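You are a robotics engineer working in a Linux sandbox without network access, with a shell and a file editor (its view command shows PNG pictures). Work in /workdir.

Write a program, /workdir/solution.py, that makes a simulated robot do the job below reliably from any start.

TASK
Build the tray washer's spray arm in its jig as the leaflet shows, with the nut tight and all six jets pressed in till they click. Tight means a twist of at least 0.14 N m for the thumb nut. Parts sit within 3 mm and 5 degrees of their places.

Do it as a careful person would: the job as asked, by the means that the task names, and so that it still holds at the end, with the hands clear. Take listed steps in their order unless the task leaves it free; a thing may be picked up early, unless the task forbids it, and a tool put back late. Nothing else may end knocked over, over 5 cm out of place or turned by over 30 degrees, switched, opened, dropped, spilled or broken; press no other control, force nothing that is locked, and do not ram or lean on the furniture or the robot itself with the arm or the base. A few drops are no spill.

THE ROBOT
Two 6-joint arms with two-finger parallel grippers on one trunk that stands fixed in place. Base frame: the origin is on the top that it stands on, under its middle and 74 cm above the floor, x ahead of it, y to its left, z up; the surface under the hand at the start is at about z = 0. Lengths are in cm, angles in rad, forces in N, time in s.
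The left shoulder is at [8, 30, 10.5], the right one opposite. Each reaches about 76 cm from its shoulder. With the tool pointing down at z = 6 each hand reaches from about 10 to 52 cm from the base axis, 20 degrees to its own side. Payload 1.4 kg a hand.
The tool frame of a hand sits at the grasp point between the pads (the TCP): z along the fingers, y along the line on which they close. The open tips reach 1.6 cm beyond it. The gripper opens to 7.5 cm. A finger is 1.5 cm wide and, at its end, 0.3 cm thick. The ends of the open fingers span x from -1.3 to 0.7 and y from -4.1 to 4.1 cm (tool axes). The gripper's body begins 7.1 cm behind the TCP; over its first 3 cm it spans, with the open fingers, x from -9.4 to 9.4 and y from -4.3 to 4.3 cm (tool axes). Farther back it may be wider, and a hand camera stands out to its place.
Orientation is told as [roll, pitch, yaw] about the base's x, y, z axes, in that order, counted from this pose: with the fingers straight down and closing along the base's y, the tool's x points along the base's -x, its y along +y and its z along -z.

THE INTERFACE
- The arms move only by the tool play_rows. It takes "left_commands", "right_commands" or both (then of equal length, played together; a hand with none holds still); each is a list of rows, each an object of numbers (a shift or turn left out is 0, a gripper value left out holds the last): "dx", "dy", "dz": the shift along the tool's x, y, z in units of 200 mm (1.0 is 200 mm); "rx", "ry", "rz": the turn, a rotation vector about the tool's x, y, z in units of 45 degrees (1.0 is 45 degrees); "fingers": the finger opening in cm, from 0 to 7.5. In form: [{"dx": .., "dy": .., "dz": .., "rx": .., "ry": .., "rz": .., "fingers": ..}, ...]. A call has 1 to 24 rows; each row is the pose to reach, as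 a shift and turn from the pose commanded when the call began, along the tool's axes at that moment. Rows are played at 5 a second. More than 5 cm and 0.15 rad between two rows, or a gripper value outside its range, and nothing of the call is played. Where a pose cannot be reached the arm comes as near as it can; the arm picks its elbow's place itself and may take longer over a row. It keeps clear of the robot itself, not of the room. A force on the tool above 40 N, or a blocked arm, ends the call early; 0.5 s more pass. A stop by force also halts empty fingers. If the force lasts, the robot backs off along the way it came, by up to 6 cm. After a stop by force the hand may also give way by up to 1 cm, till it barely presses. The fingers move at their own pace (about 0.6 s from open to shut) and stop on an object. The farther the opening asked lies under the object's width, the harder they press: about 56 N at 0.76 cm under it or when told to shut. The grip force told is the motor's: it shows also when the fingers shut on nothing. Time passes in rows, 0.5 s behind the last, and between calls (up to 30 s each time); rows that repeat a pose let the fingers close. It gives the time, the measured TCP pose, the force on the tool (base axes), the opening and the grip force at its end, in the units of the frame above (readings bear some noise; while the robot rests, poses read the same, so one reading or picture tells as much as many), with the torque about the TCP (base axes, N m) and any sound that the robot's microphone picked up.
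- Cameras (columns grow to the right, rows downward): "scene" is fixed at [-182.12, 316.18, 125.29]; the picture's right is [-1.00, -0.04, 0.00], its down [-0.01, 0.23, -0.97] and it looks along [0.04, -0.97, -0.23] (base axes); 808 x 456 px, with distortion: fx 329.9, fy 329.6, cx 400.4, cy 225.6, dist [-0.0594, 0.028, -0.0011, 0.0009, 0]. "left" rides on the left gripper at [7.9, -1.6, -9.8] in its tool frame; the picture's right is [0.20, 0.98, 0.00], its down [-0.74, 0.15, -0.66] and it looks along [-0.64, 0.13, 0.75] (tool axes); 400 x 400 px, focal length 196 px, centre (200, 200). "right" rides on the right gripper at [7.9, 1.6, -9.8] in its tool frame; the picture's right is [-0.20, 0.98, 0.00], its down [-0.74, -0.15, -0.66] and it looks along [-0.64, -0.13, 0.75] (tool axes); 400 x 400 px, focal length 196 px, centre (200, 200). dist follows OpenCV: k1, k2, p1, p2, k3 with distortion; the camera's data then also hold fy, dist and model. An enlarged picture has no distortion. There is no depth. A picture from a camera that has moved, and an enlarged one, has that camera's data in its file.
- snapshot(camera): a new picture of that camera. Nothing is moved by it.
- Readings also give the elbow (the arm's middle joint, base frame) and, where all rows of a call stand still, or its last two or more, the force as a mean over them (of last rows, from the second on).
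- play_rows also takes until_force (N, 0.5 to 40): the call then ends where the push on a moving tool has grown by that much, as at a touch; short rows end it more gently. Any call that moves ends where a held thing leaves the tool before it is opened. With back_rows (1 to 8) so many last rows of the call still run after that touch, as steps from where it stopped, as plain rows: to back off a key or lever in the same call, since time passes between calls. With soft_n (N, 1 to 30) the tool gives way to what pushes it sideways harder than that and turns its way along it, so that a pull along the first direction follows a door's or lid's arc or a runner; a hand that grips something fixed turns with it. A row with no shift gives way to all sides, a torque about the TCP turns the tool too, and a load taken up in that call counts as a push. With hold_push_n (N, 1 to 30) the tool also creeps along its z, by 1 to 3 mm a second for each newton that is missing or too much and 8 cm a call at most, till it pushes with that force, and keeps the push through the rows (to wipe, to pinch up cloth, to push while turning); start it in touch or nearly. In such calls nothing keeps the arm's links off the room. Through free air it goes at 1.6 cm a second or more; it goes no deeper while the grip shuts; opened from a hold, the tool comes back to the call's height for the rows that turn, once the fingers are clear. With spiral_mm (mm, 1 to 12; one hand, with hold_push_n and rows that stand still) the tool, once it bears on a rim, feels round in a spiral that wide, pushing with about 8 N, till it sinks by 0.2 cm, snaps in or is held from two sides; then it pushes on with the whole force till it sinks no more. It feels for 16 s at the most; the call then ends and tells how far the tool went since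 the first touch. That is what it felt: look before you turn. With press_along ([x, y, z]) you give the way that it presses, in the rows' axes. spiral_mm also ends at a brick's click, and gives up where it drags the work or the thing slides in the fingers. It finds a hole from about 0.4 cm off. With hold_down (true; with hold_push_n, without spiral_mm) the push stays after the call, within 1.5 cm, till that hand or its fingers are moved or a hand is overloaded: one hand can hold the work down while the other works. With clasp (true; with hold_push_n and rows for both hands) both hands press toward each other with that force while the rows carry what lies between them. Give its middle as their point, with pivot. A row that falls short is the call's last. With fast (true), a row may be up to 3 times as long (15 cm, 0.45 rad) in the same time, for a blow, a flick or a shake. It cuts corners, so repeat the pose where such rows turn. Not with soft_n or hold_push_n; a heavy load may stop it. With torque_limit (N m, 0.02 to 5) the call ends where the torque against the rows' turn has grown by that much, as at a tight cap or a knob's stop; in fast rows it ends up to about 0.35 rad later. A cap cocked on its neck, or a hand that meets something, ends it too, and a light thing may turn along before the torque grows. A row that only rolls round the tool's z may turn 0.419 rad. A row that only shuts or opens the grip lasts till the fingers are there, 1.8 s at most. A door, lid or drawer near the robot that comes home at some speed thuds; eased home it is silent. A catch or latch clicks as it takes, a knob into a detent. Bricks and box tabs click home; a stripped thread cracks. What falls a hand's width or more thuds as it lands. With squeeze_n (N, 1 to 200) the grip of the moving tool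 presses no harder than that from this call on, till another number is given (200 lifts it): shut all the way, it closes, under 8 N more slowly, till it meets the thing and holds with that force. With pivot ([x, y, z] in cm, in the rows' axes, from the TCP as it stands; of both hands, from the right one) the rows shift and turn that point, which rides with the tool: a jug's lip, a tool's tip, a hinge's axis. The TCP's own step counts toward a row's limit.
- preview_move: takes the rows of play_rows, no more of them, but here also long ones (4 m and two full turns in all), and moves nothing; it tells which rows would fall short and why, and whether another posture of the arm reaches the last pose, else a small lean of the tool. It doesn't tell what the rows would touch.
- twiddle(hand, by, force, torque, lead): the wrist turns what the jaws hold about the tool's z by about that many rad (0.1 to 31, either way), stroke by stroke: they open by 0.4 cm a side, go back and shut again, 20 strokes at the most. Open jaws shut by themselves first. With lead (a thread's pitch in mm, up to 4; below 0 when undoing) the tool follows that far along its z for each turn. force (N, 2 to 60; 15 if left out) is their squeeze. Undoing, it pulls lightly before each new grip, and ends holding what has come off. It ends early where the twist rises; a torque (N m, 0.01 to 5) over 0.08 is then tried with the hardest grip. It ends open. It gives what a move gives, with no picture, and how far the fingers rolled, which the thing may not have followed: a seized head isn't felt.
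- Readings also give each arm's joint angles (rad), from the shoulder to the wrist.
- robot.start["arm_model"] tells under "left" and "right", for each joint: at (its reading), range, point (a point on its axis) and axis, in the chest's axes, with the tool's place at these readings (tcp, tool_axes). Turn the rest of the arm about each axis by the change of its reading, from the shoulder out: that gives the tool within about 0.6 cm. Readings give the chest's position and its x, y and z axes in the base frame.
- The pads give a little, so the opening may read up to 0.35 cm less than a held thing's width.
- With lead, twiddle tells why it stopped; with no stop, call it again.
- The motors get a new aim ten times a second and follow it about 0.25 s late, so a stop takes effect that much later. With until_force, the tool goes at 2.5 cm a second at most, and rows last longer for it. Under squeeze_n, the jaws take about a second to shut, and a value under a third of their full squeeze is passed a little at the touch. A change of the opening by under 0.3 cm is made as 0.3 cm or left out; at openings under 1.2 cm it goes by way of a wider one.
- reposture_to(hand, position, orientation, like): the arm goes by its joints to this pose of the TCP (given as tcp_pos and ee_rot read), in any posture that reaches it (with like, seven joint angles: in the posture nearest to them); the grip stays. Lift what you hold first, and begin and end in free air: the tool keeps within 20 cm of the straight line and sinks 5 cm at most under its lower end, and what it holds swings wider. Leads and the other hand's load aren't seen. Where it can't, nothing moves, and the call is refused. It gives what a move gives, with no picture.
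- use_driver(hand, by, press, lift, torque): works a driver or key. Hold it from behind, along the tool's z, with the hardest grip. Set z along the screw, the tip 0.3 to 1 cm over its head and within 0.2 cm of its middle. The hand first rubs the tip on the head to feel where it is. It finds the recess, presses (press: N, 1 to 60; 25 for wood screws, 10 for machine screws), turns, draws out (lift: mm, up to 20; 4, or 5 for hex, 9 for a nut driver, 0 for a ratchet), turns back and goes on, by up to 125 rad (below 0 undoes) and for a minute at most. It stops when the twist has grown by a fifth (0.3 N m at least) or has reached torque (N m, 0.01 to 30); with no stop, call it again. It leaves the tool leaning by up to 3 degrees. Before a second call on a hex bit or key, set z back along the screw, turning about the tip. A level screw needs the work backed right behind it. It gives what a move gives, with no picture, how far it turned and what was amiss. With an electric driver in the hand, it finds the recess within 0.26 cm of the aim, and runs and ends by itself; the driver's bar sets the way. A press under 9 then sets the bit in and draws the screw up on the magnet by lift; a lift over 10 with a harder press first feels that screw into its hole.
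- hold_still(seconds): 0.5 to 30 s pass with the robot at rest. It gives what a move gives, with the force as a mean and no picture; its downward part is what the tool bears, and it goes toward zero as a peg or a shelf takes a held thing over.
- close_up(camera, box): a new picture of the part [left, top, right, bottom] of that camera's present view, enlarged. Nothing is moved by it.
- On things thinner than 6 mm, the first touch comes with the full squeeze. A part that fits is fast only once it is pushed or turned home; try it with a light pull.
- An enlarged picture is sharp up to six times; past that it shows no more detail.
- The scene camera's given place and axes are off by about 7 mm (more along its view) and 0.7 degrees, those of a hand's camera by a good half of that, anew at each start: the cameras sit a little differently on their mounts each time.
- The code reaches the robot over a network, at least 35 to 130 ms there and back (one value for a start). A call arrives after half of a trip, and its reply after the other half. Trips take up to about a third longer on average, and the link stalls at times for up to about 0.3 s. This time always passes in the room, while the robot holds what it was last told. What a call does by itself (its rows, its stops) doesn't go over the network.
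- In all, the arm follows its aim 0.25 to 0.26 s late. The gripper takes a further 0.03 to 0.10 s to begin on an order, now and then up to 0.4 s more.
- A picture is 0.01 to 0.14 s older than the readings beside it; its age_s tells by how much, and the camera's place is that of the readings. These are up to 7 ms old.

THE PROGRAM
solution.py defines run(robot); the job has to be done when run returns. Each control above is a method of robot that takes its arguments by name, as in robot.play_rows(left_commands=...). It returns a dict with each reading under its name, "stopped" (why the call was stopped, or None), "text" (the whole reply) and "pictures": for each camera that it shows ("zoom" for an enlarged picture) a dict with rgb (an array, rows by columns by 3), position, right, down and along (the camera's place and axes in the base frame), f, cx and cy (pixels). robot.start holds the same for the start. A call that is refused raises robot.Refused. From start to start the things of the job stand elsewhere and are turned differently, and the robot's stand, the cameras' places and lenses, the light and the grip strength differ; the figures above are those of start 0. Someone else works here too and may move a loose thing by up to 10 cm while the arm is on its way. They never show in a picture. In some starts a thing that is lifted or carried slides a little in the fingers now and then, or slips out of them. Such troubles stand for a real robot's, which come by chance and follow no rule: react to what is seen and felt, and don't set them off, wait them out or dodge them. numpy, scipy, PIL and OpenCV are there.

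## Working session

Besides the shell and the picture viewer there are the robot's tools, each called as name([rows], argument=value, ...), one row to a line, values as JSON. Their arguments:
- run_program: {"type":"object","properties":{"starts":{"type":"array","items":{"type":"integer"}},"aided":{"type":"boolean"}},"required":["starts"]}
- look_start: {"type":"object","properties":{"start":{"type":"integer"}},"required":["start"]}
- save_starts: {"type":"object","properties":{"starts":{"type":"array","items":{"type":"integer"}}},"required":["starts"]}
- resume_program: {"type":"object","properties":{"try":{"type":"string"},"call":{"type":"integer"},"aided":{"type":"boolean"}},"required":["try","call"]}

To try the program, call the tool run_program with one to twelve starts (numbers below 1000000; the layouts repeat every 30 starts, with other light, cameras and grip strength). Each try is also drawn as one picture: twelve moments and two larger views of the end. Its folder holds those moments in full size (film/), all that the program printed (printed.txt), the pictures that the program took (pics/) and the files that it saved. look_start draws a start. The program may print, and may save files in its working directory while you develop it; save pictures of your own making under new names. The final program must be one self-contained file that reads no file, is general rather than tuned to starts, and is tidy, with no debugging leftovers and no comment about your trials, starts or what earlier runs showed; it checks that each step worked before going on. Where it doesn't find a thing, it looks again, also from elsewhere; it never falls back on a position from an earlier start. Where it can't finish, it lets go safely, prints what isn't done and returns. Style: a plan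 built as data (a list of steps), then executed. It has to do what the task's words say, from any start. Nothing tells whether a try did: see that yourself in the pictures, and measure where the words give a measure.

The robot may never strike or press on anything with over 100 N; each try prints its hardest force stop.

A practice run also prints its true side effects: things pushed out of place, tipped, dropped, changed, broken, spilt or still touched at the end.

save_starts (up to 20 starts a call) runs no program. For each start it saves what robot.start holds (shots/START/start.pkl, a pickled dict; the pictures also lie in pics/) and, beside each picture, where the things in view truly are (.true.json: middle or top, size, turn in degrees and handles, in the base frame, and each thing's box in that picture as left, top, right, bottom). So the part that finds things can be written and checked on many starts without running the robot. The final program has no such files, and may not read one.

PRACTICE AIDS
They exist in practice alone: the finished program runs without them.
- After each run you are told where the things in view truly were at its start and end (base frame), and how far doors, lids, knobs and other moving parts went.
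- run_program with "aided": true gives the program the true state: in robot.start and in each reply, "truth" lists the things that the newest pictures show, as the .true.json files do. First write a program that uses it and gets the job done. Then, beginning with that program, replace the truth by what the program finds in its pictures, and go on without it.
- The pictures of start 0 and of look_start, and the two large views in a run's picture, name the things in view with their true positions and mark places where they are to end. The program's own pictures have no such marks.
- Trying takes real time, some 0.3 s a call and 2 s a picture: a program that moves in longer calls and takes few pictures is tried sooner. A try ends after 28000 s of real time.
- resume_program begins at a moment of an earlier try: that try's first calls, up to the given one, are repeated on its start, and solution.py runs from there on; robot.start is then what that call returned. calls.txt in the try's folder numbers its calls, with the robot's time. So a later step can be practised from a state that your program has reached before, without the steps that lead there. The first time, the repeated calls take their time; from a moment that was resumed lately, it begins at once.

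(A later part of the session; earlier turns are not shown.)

```bash
cd /workdir && cat src/c_estimation.py src/d_pictures.py
```

```text
# ------------------------------------------------------------------------------------------------
# Kinematics and estimation
# ------------------------------------------------------------------------------------------------

def rotations(axis, angles):
    K = np.cross(np.eye(3), axis)
    angles = np.asarray(angles)[..., None, None]
    return np.eye(3) + np.sin(angles) * K + (1 - np.cos(angles)) * (K @ K)


def angle_about(axis, a, b):
    """The turn about an axis that takes a toward b."""
    return np.arctan2(np.cross(a, b) @ axis, np.sum(a * b, -1) - (a @ axis) * (b @ axis))


class Chain:
    """The kinematics of an arm, for one posture or many at once."""

    USED = [0, 1, 3, 4, 5, 6]

    def __init__(self, model, chest):
        self.at, self.range, point, axis = (np.array(model[key], float)[self.USED]
                                            for key in ("at", "range", "point", "axis"))
        self.point, self.axis = carry(chest, point), unit(axis) @ chest[:3, :3].T
        self.tool = chest @ pose(model["tcp"], squared(np.array(model["tool_axes"]).T))
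        self.wrist = self.point[5] + self.axis[5] * (self.axis[5] @ (self.point[4] - self.point[5]))
        self.wrist_in_tool = inv(self.tool) @ np.r_[self.wrist, 1]

    def hinge(self, joint, angles):
        T = np.zeros(np.shape(angles) + (4, 4))
        T[..., :3, :3] = rotations(self.axis[joint], angles)
        T[..., :3, 3] = self.point[joint] - T[..., :3, :3] @ self.point[joint]
        T[..., 3, 3] = 1
        return T

    def links(self, q):
        hinges = [self.hinge(j, q[..., j] - self.at[j]) for j in range(6)]
        return list(itertools.accumulate(hinges, np.matmul))

    def forward(self, q):
        return self.links(q)[-1] @ self.tool

    def inverse(self, T):
        """The joint angles with the elbow up; nan where the arm is too short."""
        point, axis, across = self.point, self.axis, self.axis[1]
        x0, z0 = self.tool[:3, 0], self.tool[:3, 2]
        wrist = (T @ self.wrist_in_tool)[..., :3]
        base = angle_about(axis[0], self.wrist - point[0], wrist - point[0])
        T = self.hinge(0, -base) @ T
        x, z, wrist = T[..., :3, 0], T[..., :3, 2], (T @ self.wrist_in_tool)[..., :3]
        sign = np.sign(across @ np.cross(axis[4], z0))
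        side = np.arcsin(np.clip(sign * z @ across, -1, 1)) - np.arcsin(sign * z0 @ across)
        pitch = angle_about(across, rotations(axis[4], side) @ z0, z)
        reach = wrist + rotations(across, pitch) @ (point[3] - self.wrist) - point[1]
        upper, lower = point[2] - point[1], point[3] - point[2]
        cosine = (np.sum(reach ** 2, -1) - upper @ upper - lower @ lower) / (
            2 * norm(upper) * norm(lower))
        elbow = np.arccos(np.where(abs(cosine) < 1, cosine, np.nan))
        elbow = elbow - angle_about(across, upper, lower)
        shoulder = angle_about(across, upper + rotations(across, elbow) @ lower, reach)
        back = rotations(axis[4], -side) @ rotations(across, -pitch)
        roll = angle_about(axis[5], x0, (back @ x[..., None])[..., 0])
        return self.at + np.stack([base, shoulder, elbow, pitch - shoulder - elbow, side, roll], -1)

    def room(self, q):
        """How far the joints are from their nearest limit."""
        room = np.minimum(q - self.range[:, 0], self.range[:, 1] - q)
        room[..., 2] -= 0.35
        return np.nan_to_num(room.min(-1), nan=-1.0)


class Estimate:
    """A pose, or six joint errors, with a block in the belief's covariance."""

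    def __init__(self, belief, value, spread):
        self.belief, self.value = belief, value
        self.index = len(belief.covariance) + np.arange(6)
        belief.covariance = np.pad(belief.covariance, (0, 6))
        belief.estimates.append(self)
        self.loosen(spread)

    def correct(self, step):
        self.value = self.value + step if self.value.ndim == 1 else self.value @ nudge(step)

    def loosen(self, spread, axes=np.eye(3)):
        """Adds doubt: standard deviations along and about these axes."""
        root = np.kron(np.eye(2), axes) * spread
        self.belief.covariance[np.ix_(self.index, self.index)] += root @ root.T

    def fade(self, kept):
        """Keeps only a part of each error."""
        self.belief.covariance[self.index] *= np.reshape(kept, (-1, 1))
        self.belief.covariance[:, self.index] *= kept


class Belief:
    """An iterated Kalman filter over all estimates."""

    def __init__(self):
        self.estimates, self.covariance = [], np.zeros((0, 0))

    @staticmethod
    def slopes(function, estimates):
        value, columns = function(), []
        for estimate in estimates:
            kept = estimate.value
            for step in 1e-4 * np.eye(6):
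                estimate.correct(step)
                columns.append((function() - value) / 1e-4)
                estimate.value = kept
        return value, np.array(columns).T, np.concatenate([e.index for e in estimates])

    def doubt(self, relation, estimates):
        """The covariance of a pose that depends on some estimates."""
        back = inv(relation())
        _, J, index = self.slopes(lambda: six(back @ relation()), estimates)
        return J @ self.covariance[np.ix_(index, index)] @ J.T

    def recast(self, estimate, relation, estimates):
        """Makes an estimate the pose that depends on some estimates, with their errors."""
        value = relation()
        _, J, index = self.slopes(lambda: six(inv(value) @ relation()), estimates)
        rows = J @ self.covariance[index]
        rows[:, estimate.index] = rows[:, index] @ J.T
        self.covariance[estimate.index], self.covariance[:, estimate.index] = rows, rows.T
        estimate.value = value

    def absorb(self, residuals, estimates, widths=(np.inf, np.inf)):
        """Takes in residuals that should be 0 with variance 1; one round for each outlier width."""
        P, total = self.covariance, np.zeros(len(self.covariance))
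        for width in widths:
            r, J, index = self.slopes(residuals, estimates)
            weighed = J.T / (1 + (r / width) ** 2) ** 2
            information = weighed @ J
            gain = P[:, index] @ inv(np.eye(len(index)) + information @ P[np.ix_(index, index)])
            step = gain @ weighed @ (J @ total[index] - r) - total
            total += step
            for estimate in self.estimates:
                estimate.correct(step[estimate.index])
        P = P - gain @ information @ P[index]
        self.covariance = (P + P.T) / 2


class Thing(Estimate):
    """A thing in the room; its estimate is in the base frame, or in that of the holding hand."""

    def __init__(self, belief, kind, place, spread):
        super().__init__(belief, place, np.zeros(6))
        self.kind, self.shape = kind, SHAPES[kind]
        self.hand, self.width, self.seat, self.inspected = None, None, None, False
        self.put(place, spread)

    def put(self, place, spread):
        """Starts the estimate anew."""
        self.value = place
        self.fade(np.zeros(6))
        self.stir(spread)

    def stir(self, spread):
        """Adds doubt along and about the axes of the frame that the estimate is in."""
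        self.loosen(spread, self.value[:3, :3].T)

    def pass_to(self, hand):
        """Takes the estimate into the frame of a hand, or with None back to the base frame."""
        self.belief.recast(self, lambda: inv(hand.pose) @ self.pose if hand else self.pose,
                           (hand or self.hand).estimates + [self])
        self.hand = hand

    @property
    def pose(self):
        return self.hand.pose @ self.value if self.hand else self.value

    @property
    def middle(self):
        return carry(self.pose, self.shape.middle)

    @property
    def corners(self):
        return carry(self.pose, self.shape.corners)


def camera_pose(data):
    return pose(data["position"], squared(np.array([data[k] for k in ("right", "down", "along")]).T))


class Arm:
    """The readings of one arm, and the estimates of their errors."""

    PLAY = 0.0023                   # how far the base joint may trail its motor
    DRIFT = np.array([0.002, 0.003, 0.003, 0.003, 0.003, 0.003])    # errors that vary with posture

    def __init__(self, belief, start, name):
        self.name, self.side, self.play = name, 1 if name == "left" else -1, 0.0
        chest = pose(start["chest position"], np.array(start["chest axes"]).T)
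        self.chain = Chain(start["arm_model"][name], chest)
        self.joints = self.drift_joints = self.chain.at
        self.note(start)
        self.told_mount = inv(self.read) @ camera_pose(start["pictures"][name])
        self.mount = Estimate(belief, self.told_mount, (0.3, 0.3, 0.7, 0.006, 0.006, 0.006))
        self.offset = Estimate(belief, np.zeros(6), (0.012, 0.018, 0.018, 0.055, 0.055, 0.055))
        self.foot = pose(self.chain.point[0])
        self.stand = Estimate(belief, self.foot, (3, 3, 1.5, 0.01, 0.02, 1e-4))
        self.drift = Estimate(belief, np.zeros(6), self.DRIFT)
        self.estimates = [self.stand, self.offset, self.drift, self.mount]
        self.body = gripper_points(self.told_mount)
        self.cast = np.zeros(3, np.float32)
        self.anchor(belief)

    def anchor(self, belief):
        """Uses that the fingertips lie within some millimetres of where they are read."""
        belief.absorb(lambda: (self.pose - self.read)[:3, 3] / 0.5, self.estimates)

    def note(self, reply):
        """Takes over the readings of a reply."""
        roll, pitch, yaw = reply[self.name + "_ee_rot"]
        self.read = (pose(reply[self.name + "_tcp_pos"]) @ turn(Z * yaw) @ turn(Y * pitch)
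                     @ turn(X * roll) @ turn(Y * PI))
        coarse = np.array(reply[self.name + "_joint angles"])[Chain.USED]
        fine = self.chain.inverse(self.read)
        joints = fine if abs(fine - coarse).max() < 0.03 else coarse
        self.play = np.clip(self.play - joints[0] + self.joints[0], -self.PLAY, self.PLAY)
        self.joints = joints
        self.gap, self.grip = reply[self.name + "_finger_gap"], reply[self.name + "_finger_force"]
        self.force = np.array(reply[self.name + "_force"])

    def wander(self, joints):
        """Forgets of the drift as much as the way to this posture calls for."""
        way = abs(joints - self.drift_joints)
        kept = np.exp(-way / 0.15 - way.max() / 0.6)
        self.drift.value, self.drift_joints = self.drift.value * kept, joints
        self.drift.fade(kept)
        self.drift.loosen(self.DRIFT * np.sqrt(1 - kept ** 2))

    def pose_at(self, joints, play=0.0):
        """Where the tool truly is at these joint readings."""
        joints = joints + self.offset.value + self.drift.value + play * np.eye(6)[0]
        return self.stand.value @ inv(self.foot) @ self.chain.forward(joints)

    def joints_for(self, poses):
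        """The joint readings at which the tool truly has these poses."""
        joints = self.chain.inverse(self.foot @ inv(self.stand.value) @ poses)
        return joints - self.offset.value - self.drift.value

    @property
    def pose(self):
        return self.pose_at(self.joints, self.play)


# ------------------------------------------------------------------------------------------------
# Pictures, and fitting shapes to their edges
# ------------------------------------------------------------------------------------------------

def belongs(tones, colour):
    """How far tones (log brightness, log red to green, log blue to green) are of a colour."""
    red, blue = tones[..., 1], tones[..., 2]
    if colour == "red":
        return ramp(red, 0.3, 0.6) * ramp(blue + 0.5 * red, -0.1, 0.2)
    if colour == "blue":
        return ramp(blue, 0.18, 0.36)
    if colour == "yellow":
        return ramp(-blue - 0.5 * abs(red), 0.15, 0.4)
    return ramp(red, -0.24, -0.12)


def sample(image, pixels):
    pixels = pixels.astype(np.float32)
    flat = pixels.reshape(len(pixels), -1, 2)
    found = cv2.remap(image, flat, None, cv2.INTER_LINEAR, borderMode=cv2.BORDER_REPLICATE)
    return found.reshape(pixels.shape[:-1] + image.shape[2:])


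class Picture:
    """A picture of a hand's camera, with the arm's state at that moment."""

    def __init__(self, arm, data):
        self.arm, self.gap, self.play = arm, arm.gap, arm.play
        self.joints = arm.chain.inverse(camera_pose(data) @ inv(arm.told_mount))
        self.rgb, self.f = np.ascontiguousarray(data["rgb"]), data["f"]
        self.centre, self.size = np.array([data["cx"], data["cy"]]) - 0.5, len(self.rgb)
        self.levels, self.enlarged = {}, self.f > 0.6 * self.size

    @property
    def camera(self):
        return self.arm.pose_at(self.joints, self.play) @ self.arm.mount.value

    def tones(self, level):
        if level not in self.levels:
            logs = np.log(cv2.GaussianBlur(self.rgb.astype(np.float32), (0, 0), 0.65 * level) + 8)
            red, green, blue = cv2.split(logs)
            tones = cv2.merge([(red + green + blue) / 3, red - green, blue - green])
            self.levels[level] = tones - self.arm.cast
        return self.levels[level]

    def table_tones(self):
        tones = self.tones(2)[:self.size // 2].reshape(-1, 3)
        table = (tones[:, 1] < -0.15) & (abs(tones[:, 2]) < 0.2)
        return np.median(tones[table] if table.any() else tones, axis=0)

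    def shows(self, colour):
        """For each pixel, how far it is of a colour."""
        share = belongs(self.tones(1), colour)
        if colour in ("white", "black"):
            brighter = self.tones(1)[..., 0] - self.table_tones()[0]
            share = share * ramp(brighter if colour == "white" else -brighter, 0.2, 0.45)
            for other in ("red", "blue", "yellow"):
                share = share * (1 - belongs(self.tones(1), other))
        return share

    def project(self, points):
        """Pixels of points in the camera's frame."""
        return points[..., :2] / np.maximum(points[..., 2:], 0.5) * self.f + self.centre

    def rays(self, pixels):
        return np.c_[(pixels - self.centre) / self.f, np.ones(len(pixels))]

    def ground(self, pixel, height):
        """The point at this height that a pixel shows."""
        camera = self.camera
        ray = camera[:3, :3] @ self.rays(pixel[None])[0]
        return camera[:3, 3] + ray * (height - camera[2, 3]) / min(ray[2], -0.05)

    def inside(self, pixels, margin=0):
        return (pixels.min(-1) >= margin) & (pixels.max(-1) <= self.size - 1 - margin)

    def gripper(self):
        """The gripper's shapes with their poses in the camera's frame."""
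        T = inv(self.arm.mount.value)
        return [(gripper_shape(self.gap), T), (PALM, T)]

    def cover(self, shapes, grow=0):
        """The pixels that these (shape, pose in the camera's frame) cover."""
        mask = np.zeros((self.size, self.size), np.uint8)
        for shape, T in shapes:
            for solid in shape.solids:
                corners = carry(T, solid)
                if corners[:, 2].max() > 1:
                    hull = cv2.convexHull(np.round(self.project(corners)).astype(np.int32))
                    cv2.fillConvexPoly(mask, hull, 1)
        return cv2.dilate(mask, np.ones((2 * grow + 1,) * 2)) > 0

    def best_overlap(self, signs, shape, T, reach):
        """The greatest sum of signs under a shape's outline, and the shift that gives it."""
        cover, reach = self.cover([(shape, T)]).astype(np.uint8), int(reach) + 1
        x, y, width, height = cv2.boundingRect(cover)
        if width == 0:
            return 0.0, np.zeros(2)
        window = np.pad(signs, reach)[y:y + height + 2 * reach, x:x + width + 2 * reach]
        sums = cv2.matchTemplate(window, cover[y:y + height, x:x + width].astype(np.float32),
                                 cv2.TM_CCORR)
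        _, best, _, step = cv2.minMaxLoc(sums)
        return best, np.array(step, float) - reach

    def room(self):
        """The pixels that show the room and not the gripper."""
        mask = ~self.cover(self.gripper(), 5)
        mask[max(0, int(self.centre[1] + 0.53 * self.f)):] = False
        return mask


class Edges:
    """The edges of a shape that should show in a picture, at one pose in the camera's frame."""

    def __init__(self, picture, shape, colour, T, blockers):
        self.picture, self.colour = picture, colour
        index, outline = shape.seen_from(inv(T)[:3, 3])
        points = carry(T, shape.points[index])
        keep = picture.inside(picture.project(points), 3) & (points[:, 2] > 2)
        for other, place in blockers:
            back = inv(place)
            keep[keep] = ~other.hides(carry(back, points[keep]), back[:3, 3], 0.06)
        self.index, self.outline, self.points = index[keep], outline[keep], points[keep]
        self.place(shape, T)

    def place(self, shape, T):
        picture, index, R = self.picture, self.index, T[:3, :3]
        points = self.points = carry(T, shape.points[index])
        self.pixels, self.scale = picture.project(points), picture.f / points[:, 2]
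        slope = np.concatenate([np.tile(np.eye(2), (len(index), 1, 1)),
                                -points[:, :2, None] / points[:, 2:, None]], axis=2)
        slope = self.scale[:, None, None] * slope @ R
        along = (slope @ shape.tangents[index, :, None])[..., 0]
        normals = unit(along[:, ::-1] * [-1, 1])
        out = np.sum(normals * (slope @ shape.outward[index, :, None])[..., 0], axis=1)
        self.normals = normals * np.where(out < 0, -1, 1)[:, None]
        self.lengths = shape.lengths[index] * norm(along, axis=1)
        self.motion = np.concatenate([slope, np.cross(shape.points[index, None], slope)], axis=2)
        self.slopes = (self.normals[:, None] @ self.motion)[:, 0]
        self.weights = np.minimum(self.lengths / 8, 1) * np.where(self.outline, 1, 0.6)

    def fitness(self, inner, outer, outline):
        """How well the tones on both sides of an edge suit the shape's colour."""
        fitness = belongs(inner, self.colour)
        if self.colour in ("red", "blue", "yellow"):
            fitness = fitness * (1 - 0.85 * belongs(outer, self.colour))
        return np.where(outline, 0.15 + 0.85 * fitness, 0.7)

    def sweep(self, doubt):
        """Tries poses along the three main ways of the doubt; gives the best step, its level of
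        detail, and steps along the other ways that matter."""
        root = np.linalg.cholesky(doubt + 1e-10 * np.eye(6))
        moves = self.slopes @ root
        spread, ways = np.linalg.eigh(moves.T * self.weights @ moves / self.weights.sum())
        spread, ways = np.sqrt(abs(spread[::-1])), ways[:, ::-1]
        for level in (1, 2, 4, 8):
            counts = np.round(2.5 * spread[:3] / level)
            if np.prod(2 * counts + 1) < 2500 and spread[3] < 2 * level:
                break
        counts = np.minimum(counts, (20, 15, 3))
        grid = np.array(list(itertools.product(*[np.arange(-n, n + 1) for n in counts])))
        grid = grid * np.maximum(level / spread[:3], 2.5 / (counts + 1))
        steps = grid @ (root @ ways[:, :3]).T
        some = slice(None, None, 1 + len(self.index) // 130)
        pixels = self.pixels[some, None] + steps @ self.motion[some].transpose(0, 2, 1)
        across = 1.3 * level * self.normals[some, None]
        inner, outer = (sample(self.picture.tones(level), pixels + s * across) for s in (-1, 1))
        strength = np.tanh(norm(inner - outer, axis=-1) / 0.3)
        strength *= self.fitness(inner, outer, self.outline[some, None])
        weights = self.weights[some] / self.weights[some].sum()
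        scores = weights @ strength - 0.008 * np.sum(grid ** 2, axis=1)
        return steps[scores.argmax()], level, 1.6 * (root @ ways).T[2:][spread[2:] > 0.8]

    def search(self, level, reach=4):
        """For each point, the way along its normal to the likeliest edge, and a weight."""
        steps = np.arange(-reach - 2, reach + 3)
        line = self.pixels[:, None] + level * steps[:, None] * self.normals[:, None]
        aside = 1.5 * level * self.normals[:, None, ::-1] * [-1, 1]
        tones = sum(sample(self.picture.tones(level), line + s * aside) for s in (-1, 0, 1)) / 3
        change = norm(tones[:, 2:] - tones[:, :-2], axis=-1)
        before, here, after = change[:, :-2], change[:, 1:-1], change[:, 2:]
        strength = np.tanh(here / 0.2) * (here >= before) * (here > after) * (here > 0.035)
        strength *= self.fitness(tones[:, :-4], tones[:, 4:], self.outline[:, None])
        best = (strength * np.exp(-1.2 * (steps[2:-2] / reach) ** 2)).argmax(1)
        before, here, after, strength = (a[np.arange(len(best)), best]
                                         for a in (before, here, after, strength))
        between_pixels = 0.5 * (before - after) / np.minimum(before - 2 * here + after, -1e-6)
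        return level * (best - reach + np.clip(between_pixels, -0.5, 0.5)), strength


class Fit:
    """A shape fitted to a picture, starting from a pose in the camera's frame and its covariance.

    quality is the share of the expected edges that was found, evidence their length in pixels."""

    def __init__(self, picture, shape, colour, prior, doubt, blockers, start=np.zeros(6)):
        self.pose, self.quality, self.evidence, self.strain = prior @ nudge(start), 0.0, 0.0, 0.0
        edges = Edges(picture, shape, colour, self.pose, blockers)
        self.expected = edges.lengths.sum()
        if self.expected < 30:
            return
        step, first, self.untried = edges.sweep(doubt)
        self.pose = self.pose @ nudge(step)
        stiffness = inv(doubt + 1e-10 * np.eye(6))
        for level in [k for k in (8, 4, 2) if k <= max(first, 2)] + [1, 1]:
            edges = Edges(picture, shape, colour, self.pose, blockers)
            if edges.lengths.sum() < 30:
                return
            for reach in (4, 3):
                ways, strength = edges.search(level, reach)
                J, step, astray = edges.slopes, np.zeros(6), six(inv(prior) @ self.pose)
                for width in (4, 2, 1.2):
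                    misses = ways - J @ step
                    weights = strength * edges.weights / (0.5 * level) ** 2
                    weights = weights / (1 + (misses / (width * level)) ** 2) ** 2
                    self.information = J.T * weights @ J
                    step = np.linalg.solve(self.information + stiffness,
                                           J.T @ (weights * ways) - stiffness @ astray)
                self.pose = self.pose @ nudge(step)
                edges.place(shape, self.pose)
        misses = ways - J @ step
        self.pull = J.T @ (weights * misses)
        found = ramp(strength, 0.1, 0.4) / (1 + (misses / (0.8 + 0.02 * edges.scale)) ** 4)
        self.quality = found @ edges.weights / edges.weights.sum()
        self.evidence = found @ edges.lengths
        self.strain = (astray + step) @ stiffness @ (astray + step)
        self.size = norm(edges.points.std(0))
        self.sight = inv(self.pose) @ np.r_[edges.points.mean(0), 1], inv(self.pose)[:3, 3]

    @classmethod
    def best(cls, *problem):
        """The best of the fits that start from the prior and from poses round it."""
        fits = [cls(*problem)]
        if fits[0].quality:
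            fits += [cls(*problem, sign * step) for step in fits[0].untried for sign in (-1, 1)]
        return max(fits, key=lambda fit: fit.quality - 0.001 * fit.strain)

    def residuals(self):
        """A function of the true pose that is zero if the fit is right, with the model's errors
        allowed for."""
        middle, eye = self.sight[0][:3], self.sight[1]
        ray = (middle - eye) * 0.02 / (1.5 + self.size)
        floor = np.diag([0.015 ** 2] * 3 + [(0.001 + 0.01 / self.size) ** 2] * 3)
        floor[:3, :3] += np.outer(ray, ray)
        lever = np.eye(6)
        lever[:3, 3:] = np.cross(np.eye(3), middle)
        soften = inv(np.eye(6) + self.information @ lever @ floor @ lever.T)
        values, vectors = np.linalg.eigh(soften @ self.information)
        values = np.sqrt(np.maximum(values, 1e-6))
        aim, back = vectors.T @ soften @ self.pull / values, inv(self.pose)
        return lambda T: values * (vectors.T @ six(back @ T)) - aim
```

```bash
cd /workdir && cat src/e_finding.py
```

```text
# ------------------------------------------------------------------------------------------------
# Finding things in the pictures of a survey
# ------------------------------------------------------------------------------------------------

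def calibrate_joints(belief, arms, pictures):
    """Estimates the joints' offsets from points of the room that show in two pictures."""
    sift, features = cv2.SIFT_create(contrastThreshold=0.02), []
    for picture in pictures:
        grey = cv2.cvtColor(picture.rgb, cv2.COLOR_RGB2GRAY)
        points, marks = sift.detectAndCompute(grey, picture.room().astype(np.uint8))
        features.append((picture.rays(np.array([p.pt for p in points]).reshape(-1, 2)), marks))
    matches = []
    for (i, (a, marks_a)), (j, (b, marks_b)) in itertools.combinations(enumerate(features), 2):
        if min(len(a), len(b)) > 5 and norm((pictures[i].camera - pictures[j].camera)[:3, 3]) > 3:
            pairs = cv2.BFMatcher().knnMatch(marks_a, marks_b, 2)
            good = [m for m, second in pairs if m.distance < 0.72 * second.distance]
            if len(good) > 5:
                matches += [np.r_[i, j, a[m.queryIdx], b[m.trainIdx]] for m in good]
    matches = np.array(matches)

    def misses():
        cameras = np.array([picture.camera for picture in pictures])
        first, second = cameras[matches[:, 0].astype(int)], cameras[matches[:, 1].astype(int)]
        a = (first[:, :3, :3] @ matches[:, 2:5, None])[..., 0]
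        b = (second[:, :3, :3] @ matches[:, 5:8, None])[..., 0]
        base = unit(first[:, :3, 3] - second[:, :3, 3])
        lines = np.c_[(np.cross(base, a)[:, None] @ second[:, :3, :2])[:, 0],
                      (np.cross(base, b)[:, None] @ first[:, :3, :2])[:, 0]]
        return pictures[0].f * np.sum(np.cross(base, a) * b, axis=1) / norm(lines, axis=1)

    estimates = [estimate for arm in arms for estimate in (arm.stand, arm.offset, arm.mount)]
    belief.absorb(lambda: misses() / 8, estimates, widths=(4, 2, 1, 0.5, 0.25, 0.2, 0.2))
    for arm in arms:
        arm.offset.loosen(0.008)


CELL = 0.4
GRID = np.stack(np.meshgrid(np.arange(-12, 88, CELL), np.arange(-80, 80, CELL), 1.0, indexing="ij"),
                axis=-1)[:, :, 0].astype(np.float32)


class TopView:
    """Pictures laid over a grid on the table, each weighed by how well it shows a cell."""

    def __init__(self, pictures):
        self.pictures, self.pixels, self.weights = pictures, [], []
        for picture in pictures:
            points = carry(inv(picture.camera).astype(np.float32), GRID)
            pixels = picture.project(points).astype(np.float32)
            seen = picture.inside(pixels) & (points[..., 2] > 3)
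            seen &= sample(picture.room().astype(np.uint8), pixels) > 0
            self.pixels.append(pixels)
            self.weights.append(seen * (30 / norm(points, axis=-1)) ** 4)

    def mean(self, images, doubt=0.01):
        """The mean of one image for each picture; nan in an image leaves that pixel out."""
        total, weight = 0, doubt
        for image, pixels, weights in zip(images, self.pixels, self.weights):
            values = sample(image, pixels)
            total = total + weights * np.nan_to_num(values)
            weight = weight + weights * np.isfinite(values)
        return total / weight

    def within(self, corners, margin):
        """The cells that lie within the outline of some points."""
        cells = (corners[:, :2] - GRID[0, 0, :2]) / CELL
        mask = np.zeros(GRID.shape[:2], np.uint8)
        cv2.fillConvexPoly(mask, cv2.convexHull(np.round(cells[:, ::-1]).astype(np.int32, order="C")), 1)
        return cv2.distanceTransform(1 - mask, cv2.DIST_L2, 3) * CELL <= margin

    def matches(self, image, boxes, yaws, count):
        """The best (x, y, yaw) for a pattern of boxes (x0, x1, y0, y1, weight)."""
        xs, ys = np.meshgrid(*[np.arange(-62, 63) * CELL] * 2, indexing="ij")
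        found = []
        for yaw in yaws:
            u, v = xs * np.cos(yaw) + ys * np.sin(yaw), ys * np.cos(yaw) - xs * np.sin(yaw)
            masks = [((u >= x0) & (u <= x1) & (v >= y0) & (v <= y1), weight)
                     for x0, x1, y0, y1, weight in boxes]
            pattern = sum(weight * mask / mask.sum() for mask, weight in masks)
            scores = cv2.filter2D(image, -1, pattern.astype(np.float32))
            for _ in range(2):
                cell = np.unravel_index(scores.argmax(), scores.shape)
                found.append((scores[cell], *GRID[cell][:2], yaw))
                cv2.circle(scores, (int(cell[1]), int(cell[0])), 20, -1, -1)
        best = []
        for _, x, y, yaw in sorted(found, reverse=True):
            if all(np.hypot(x - a, y - b) > 4 or abs(np.sin(yaw - c)) > 0.3 for a, b, c in best):
                best.append((x, y, yaw))
        return best[:count]


def framed(length, width):
    """The pattern of a rectangle with free table round it."""
    a, b = length / 2, width / 2
    return [(-a, a, -b, b, 1), (-a, a, b + 0.6, b + 2, -0.35), (-a, a, -b - 2, -b - 0.6, -0.35),
            (a + 0.6, a + 2, -b, b, -0.15), (-a - 2, -a - 0.6, -b, b, -0.15)]


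PATTERNS = {"jig": framed(30, 8), "tube": framed(36, 2.6), "holder": framed(15.2, 10),
            "leaflet": [(-9, -4, -21, 21, 1), (-12, -10, -21, 21, -0.5),
                        (-11, -7, 22, 24, -0.25), (-11, -7, -24, -22, -0.25)]}


BERTH = {"leaflet": 1.0, "pole": 0.3}       # extra room to keep from things
ROUGHLY = (0.7, 0.7, 0.4, 0.06, 0.06, 0.3)


class Scene:
    """All that is known of the arms and the things."""

    def __init__(self, start):
        self.belief = Belief()
        self.arms = [Arm(self.belief, start, name) for name in ("left", "right")]
        self.things = [Thing(self.belief, "pole", np.eye(4), 1e-3)]
        self.things += [Thing(self.belief, "foot", shift(*arm.foot[:2, 3]), 1e-3)
                        for arm in self.arms]
        self.table = None
        for arm in self.arms:
            tones = Picture(arm, start["pictures"][arm.name]).table_tones()
            arm.cast[1:] = np.clip(tones[1:] - (-0.29, 0.03), -0.08, 0.08)
            arm.view = Picture(arm, start["pictures"][arm.name])
            self.measure_fingers(arm.view)

    def every(self, *kinds):
        return [thing for thing in self.things if thing.kind in kinds]

    def one(self, kind):
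        return next(iter(self.every(kind)), None)

    def floor(self, spot):
        """The height of the top that a thing at this spot lies on."""
        tops = [(self.one("jig"), 0.6, PLATE), (self.one("holder"), 1.2, 2.4)]
        return max([top for thing, height, top in tops if thing and thing.shape.distance(
            carry(inv(thing.pose), [[spot[0], spot[1], height]]))[0] < 0], default=0.0)

    def blockers(self, picture, shape, T, but=()):
        """The shapes, with their poses in the camera's frame, that may hide one at this pose."""
        back, middle, found = inv(picture.camera), carry(T, shape.middle), picture.gripper()
        for other in self.things:
            place = back @ other.pose
            centre = carry(place, other.shape.middle)
            nearest = middle * np.clip(centre @ middle / (middle @ middle), 0, 1)
            if other not in but and norm(centre - nearest) < other.shape.radius + shape.radius:
                found.append((other.shape, place))
        return found

    def relation(self, picture, thing):
        """The pose of a thing in the camera's frame as a function, and what it depends on."""
        arm = picture.arm
        if thing.hand is arm:
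            return lambda: inv(arm.mount.value) @ thing.value, [arm.mount, thing]
        return lambda: inv(picture.camera) @ thing.pose, arm.estimates + [thing]

    def fit(self, picture, thing):
        picture.arm.wander(picture.joints)
        relation, estimates = self.relation(picture, thing)
        T = relation()
        doubt = 2 * self.belief.doubt(relation, estimates) + np.diag(np.repeat([0.04, 0.004], 3) ** 2)
        return (Fit.best if picture.enlarged else Fit)(
            picture, thing.shape, COLOURS.get(thing.kind), T, doubt,
            self.blockers(picture, thing.shape, T, [thing]))

    def accept(self, picture, thing, fit):
        relation, estimates = self.relation(picture, thing)
        residuals = fit.residuals()
        self.belief.absorb(lambda: residuals(relation()), estimates)

    def measure(self, picture, thing, least=0.5):
        """Improves the estimates by a picture of a thing; tells whether it was there."""
        fit = self.fit(picture, thing)
        if fit.quality > least:
            self.accept(picture, thing, fit)
        return fit.quality > least

    def measure_fingers(self, picture):
        mount = picture.arm.mount
        fit = Fit(picture, gripper_shape(picture.gap), None, inv(mount.value),
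                  self.belief.doubt(lambda: inv(mount.value), [mount]), [])
        if fit.quality > 0.5:
            residuals = fit.residuals()
            self.belief.absorb(lambda: residuals(inv(mount.value)), [mount])
        return fit.quality > 0.5

    def best_views(self, pictures, shape, place):
        """The pictures that show a good part of a thing, the best first."""
        ranked = []
        for picture in pictures:
            T = inv(picture.camera) @ place
            points = carry(T, shape.points[::1 + len(shape.points) // 80])
            seen = picture.inside(picture.project(points)) & (points[:, 2] > 3)
            for other, where in self.blockers(picture, shape, T):
                if other is not shape:
                    seen &= ~other.hides(carry(inv(where), points), inv(where)[:3, 3], 0)
            if seen.mean() > 0.3:
                ranked.append((seen.mean() ** 2 * picture.f / norm(points.mean(0)), picture))
        return [picture for _, picture in sorted(ranked, key=lambda entry: -entry[0])]

    def find_large(self, pictures):
        """Finds those of the large things that are not known yet."""
        top = TopView(pictures)
        taken = top.mean([2 * p.shows("grey") - 1 for p in pictures]).astype(np.float32) / 2
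        if self.table is None:
            bare = (cv2.blur(taken, (9, 9)) < -0.35).astype(np.uint8)
            _, labels, sizes, _ = cv2.connectedComponentsWithStats(bare)
            large = (sizes[labels, cv2.CC_STAT_AREA] > 2500) & (bare > 0)
            self.table = top.within(GRID[large], 2.5)
        for kind, pattern in PATTERNS.items():
            if self.one(kind):
                continue
            for thing in self.things:
                taken[top.within(thing.corners, 0.5)] = -0.1
            yaws = np.arange(0, 2 * PI if kind == "leaflet" else PI, PI / 45)
            thing, tried = Thing(self.belief, kind, np.eye(4), 1.0), []
            spread = (1.2, 1.2, 0.01 if kind in ("jig", "tube") else 0.3, 0.002, 0.002, 0.04)
            for x, y, yaw in top.matches(taken, pattern, yaws, 3):
                thing.put(resting(kind, x, y, yaw), spread)
                views = self.best_views(pictures, thing.shape, thing.pose)
                fits = [self.fit(picture, thing).quality for picture in views[:4]]
                tried.append((sum(fits) / max(len(fits), 2), thing.pose, views))
            quality, place, views = max(tried, key=lambda entry: entry[0])
            say("#", kind, np.array([t[0] for t in tried]))
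            if quality > 0.35:
                thing.put(place, spread)
                self.things.append(thing)
                got = [self.measure(picture, thing, 0.4) for picture in views[:12]]
                say("#  ", np.array(got) * 1)

    def unexplained(self, picture, colour, but=()):
        """How far pixels are of a colour; nan where the gripper or a known thing is in view."""
        back = inv(picture.camera)
        known = [(thing.shape, back @ thing.pose) for thing in self.things if thing not in but
                 and (thing.kind != "jig" or colour in ("white", "black"))]
        return np.where(picture.room() & ~picture.cover(known, 2), picture.shows(colour), np.nan)

    def recognise(self, pictures, kinds, spot, reach, but=()):
        """The (quality, kind, pose) of the small thing that shows within reach of a spot."""
        colour, guesses, floor = COLOURS[kinds[0]], [], self.floor(spot)
        views = []
        for picture in pictures:
            share = picture.shows(colour)
            open_share = self.unexplained(picture, colour, but)
            views.append((picture, np.where(np.isnan(open_share), 0.3 * share - 0.3, 2 * share - 1)
                          .astype(np.float32), inv(picture.camera)))
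        for kind in kinds:
            for yaw in YAWS[kind]:
                score, shape, spots = 0.0, SHAPES[kind], []
                place = resting(kind, spot[0], spot[1], yaw, floor)
                middle = carry(place, shape.middle)
                for picture, signs, back in views:
                    scale = picture.f / norm(carry(back, middle))
                    area, step = picture.best_overlap(signs, shape, back @ place, reach * scale)
                    score += area / scale ** 2
                    spots.append(picture.ground(picture.project(carry(back, middle)) + step, middle[2]))
                guesses.append((score, kind, yaw, spots[0] - middle + [spot[0], spot[1], 0]))
        tried, (picture, _, back) = [], views[0]
        for score, kind, yaw, (x, y, _) in sorted(guesses, key=lambda guess: -guess[0]):
            if len(tried) < 4 and all(kind != t[1] or np.cos(yaw - t[3]) < 0.8 for t in tried):
                place = resting(kind, x, y, yaw, self.floor((x, y)))
                root = np.kron(np.eye(2), place[:3, :3].T) * (0.3, 0.3, 0.4, 0.06, 0.06, 0.15)
                fit = Fit(picture, SHAPES[kind], colour, back @ place, root @ root.T,
                          self.blockers(picture, SHAPES[kind], back @ place, but))
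                share = max(score, 0) / max(max(guess[0] for guess in guesses), 1e-6)
                tried.append((fit.quality * share, kind, place, yaw))
        say("#   ", ["%s %.2f %d" % (t[1], t[0], np.degrees(t[3])) for t in tried])
        return max(tried, key=lambda entry: entry[0])[:3]

    def identify(self, picture, thing):
        """Finds anew of which kind a small thing is, and how it lies, from a close picture."""
        kinds = [kind for kind in COLOURS if COLOURS[kind] == COLOURS[thing.kind]]
        _, thing.kind, place = self.recognise([picture], kinds, thing.middle, 1.5, [thing])
        thing.shape, tried = SHAPES[thing.kind], []
        for raised, tilt, handicap in ((0, 0.005, 1), (0.4, 0.2, 0.9)):
            spread = (0.4, 0.4, 0.02 + raised, tilt, tilt, 0.15)
            thing.put(shift(z=raised) @ place, spread)
            fit = self.fit(picture, thing)
            tried.append((handicap * fit.quality, fit, thing.value, spread))
        quality, fit, place, spread = max(tried, key=lambda entry: entry[0])
        thing.put(place, spread)
        thing.stir((1, 1, 0, 0, 0, 0.5))
        if quality > 0.5:
            self.accept(picture, thing, fit)
        return quality > 0.5

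    def find_small(self, pictures, colours):
        """Adds the small things of these colours that show and are not known yet."""
        top = TopView(pictures)
        allowed = self.table.copy()
        for thing in self.every("pole", "foot", "leaflet"):
            allowed &= ~top.within(thing.corners, 0.5)
        for colour in colours:
            left, kinds = allowed.copy(), [k for k in COLOURS if COLOURS[k] == colour]
            for _ in range(12):
                missing = [k for k in kinds if len(self.every(k)) < COUNTS[k]]
                if not missing:
                    break
                votes = top.mean([self.unexplained(p, colour) for p in pictures]).astype(np.float32)
                if colour in ("white", "black"):
                    votes = cv2.blur(votes, (6, 6)) - 1.5 * cv2.blur(votes, (21, 21))
                else:
                    votes = cv2.blur(votes, (3, 3))
                cell = np.unravel_index((votes * left).argmax(), votes.shape)
                spot = GRID[cell].astype(float)
                if votes[cell] * left[cell] < 0.15:
                    break
                left &= norm(GRID - spot, axis=-1) > 1.2
                views = self.best_views(pictures, SHAPES["nut"], shift(*spot[:2], self.floor(spot)))
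                if views:
                    quality, kind, place = self.recognise(views[:3], kinds, spot, 2.0)
                    say("#", colour, spot, round(votes[cell], 2), kind, round(quality, 2))
                    if quality > 0.35:
                        self.things.append(Thing(self.belief, kind, place, ROUGHLY))

    def missing(self):
        """The colours of which a part is not known."""
        return list(dict.fromkeys(COLOURS[k] for k in COUNTS if len(self.every(k)) < COUNTS[k]))

    def loose(self):
        return [t for t in self.every("tube", *COUNTS) if t.seat is None and t.hand is None]

    def is_gone(self, picture, thing):
        """Whether the picture shows a thing's place well, but not its colour there."""
        T = inv(picture.camera) @ thing.pose
        middle = carry(T, thing.shape.middle)
        if middle[2] < 5 or norm(middle) > 35 or not picture.inside(picture.project(middle), 15):
            return False
        whole = picture.cover([(thing.shape, T)])
        nearer = [(shape, place) for shape, place in self.blockers(picture, thing.shape, T, [thing])
                  if shape.hides(carry(inv(place) @ T, thing.shape.points[::10]),
                                 inv(place)[:3, 3], 0).mean() > 0.2]
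        free = whole & picture.room() & ~picture.cover(nearer)
        return (free.sum() > 0.6 * whole.sum()
                and picture.shows(COLOURS.get(thing.kind, "grey"))[free].mean() < 0.25)

    def review(self, pictures):
        """Brings what is known up to date with some pictures of the camera's whole view."""
        for picture in pictures:
            for thing in self.every("jig", "tube", "holder"):
                if thing.hand is None and self.best_views([picture], thing.shape, thing.pose):
                    self.measure(picture, thing, 0.55)
            for thing in self.loose():
                if self.is_gone(picture, thing):
                    say("# gone", thing.kind, thing.middle)
                    self.things.remove(thing)
        if not all(map(self.one, PATTERNS)):
            self.find_large(pictures)
        if self.missing():
            self.find_small(pictures, self.missing())

    def clearance(self, arm, joints, gaps, load=None, but=()):
        """For each posture, the room that the arm leaves to the table, and to the things."""
        links = arm.chain.links(joints + arm.offset.value)
        stand = arm.stand.value @ inv(arm.foot)
        tools = stand @ links[-1] @ arm.chain.tool
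        points, opening, spare = arm.body
        points = points + np.broadcast_to(gaps, len(joints))[:, None, None] * opening
        if load is not None:
            extra = carry(load.value, load.shape.points[::1 + len(load.shape.points) // 150])
            points = np.concatenate([points, np.broadcast_to(extra, (len(joints),) + extra.shape)], 1)
            spare = np.r_[spare, np.zeros(len(extra))]
        points = points @ tools[:, :3, :3].transpose(0, 2, 1) + tools[:, None, :3, 3]
        elbow, bend = arm.chain.point[2:4]
        balls = [(links[3], arm.chain.wrist), (links[2], bend), (links[2], (elbow + bend) / 2)]
        balls = np.stack([(stand @ link @ np.r_[point, 1])[:, :3] for link, point in balls], 1)
        points, spare = np.concatenate([points, balls], 1), np.r_[spare, 5, 5, 5]
        room = np.full(len(joints), 5.0)
        for thing in self.things:
            if thing.hand is None and thing not in but:
                corners, grown = thing.corners, 3 + spare[:, None]
                near = ((points > corners.min(0) - grown) & (points < corners.max(0) + grown)).all(-1)
                which, point = np.nonzero(near)
                if len(which):
                    distance = thing.shape.distance(carry(inv(thing.pose), points[which, point]))
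                    np.minimum.at(room, which, distance - spare[point] - BERTH.get(thing.kind, 0))
        return (points[..., 2] - spare).min(1), room
```

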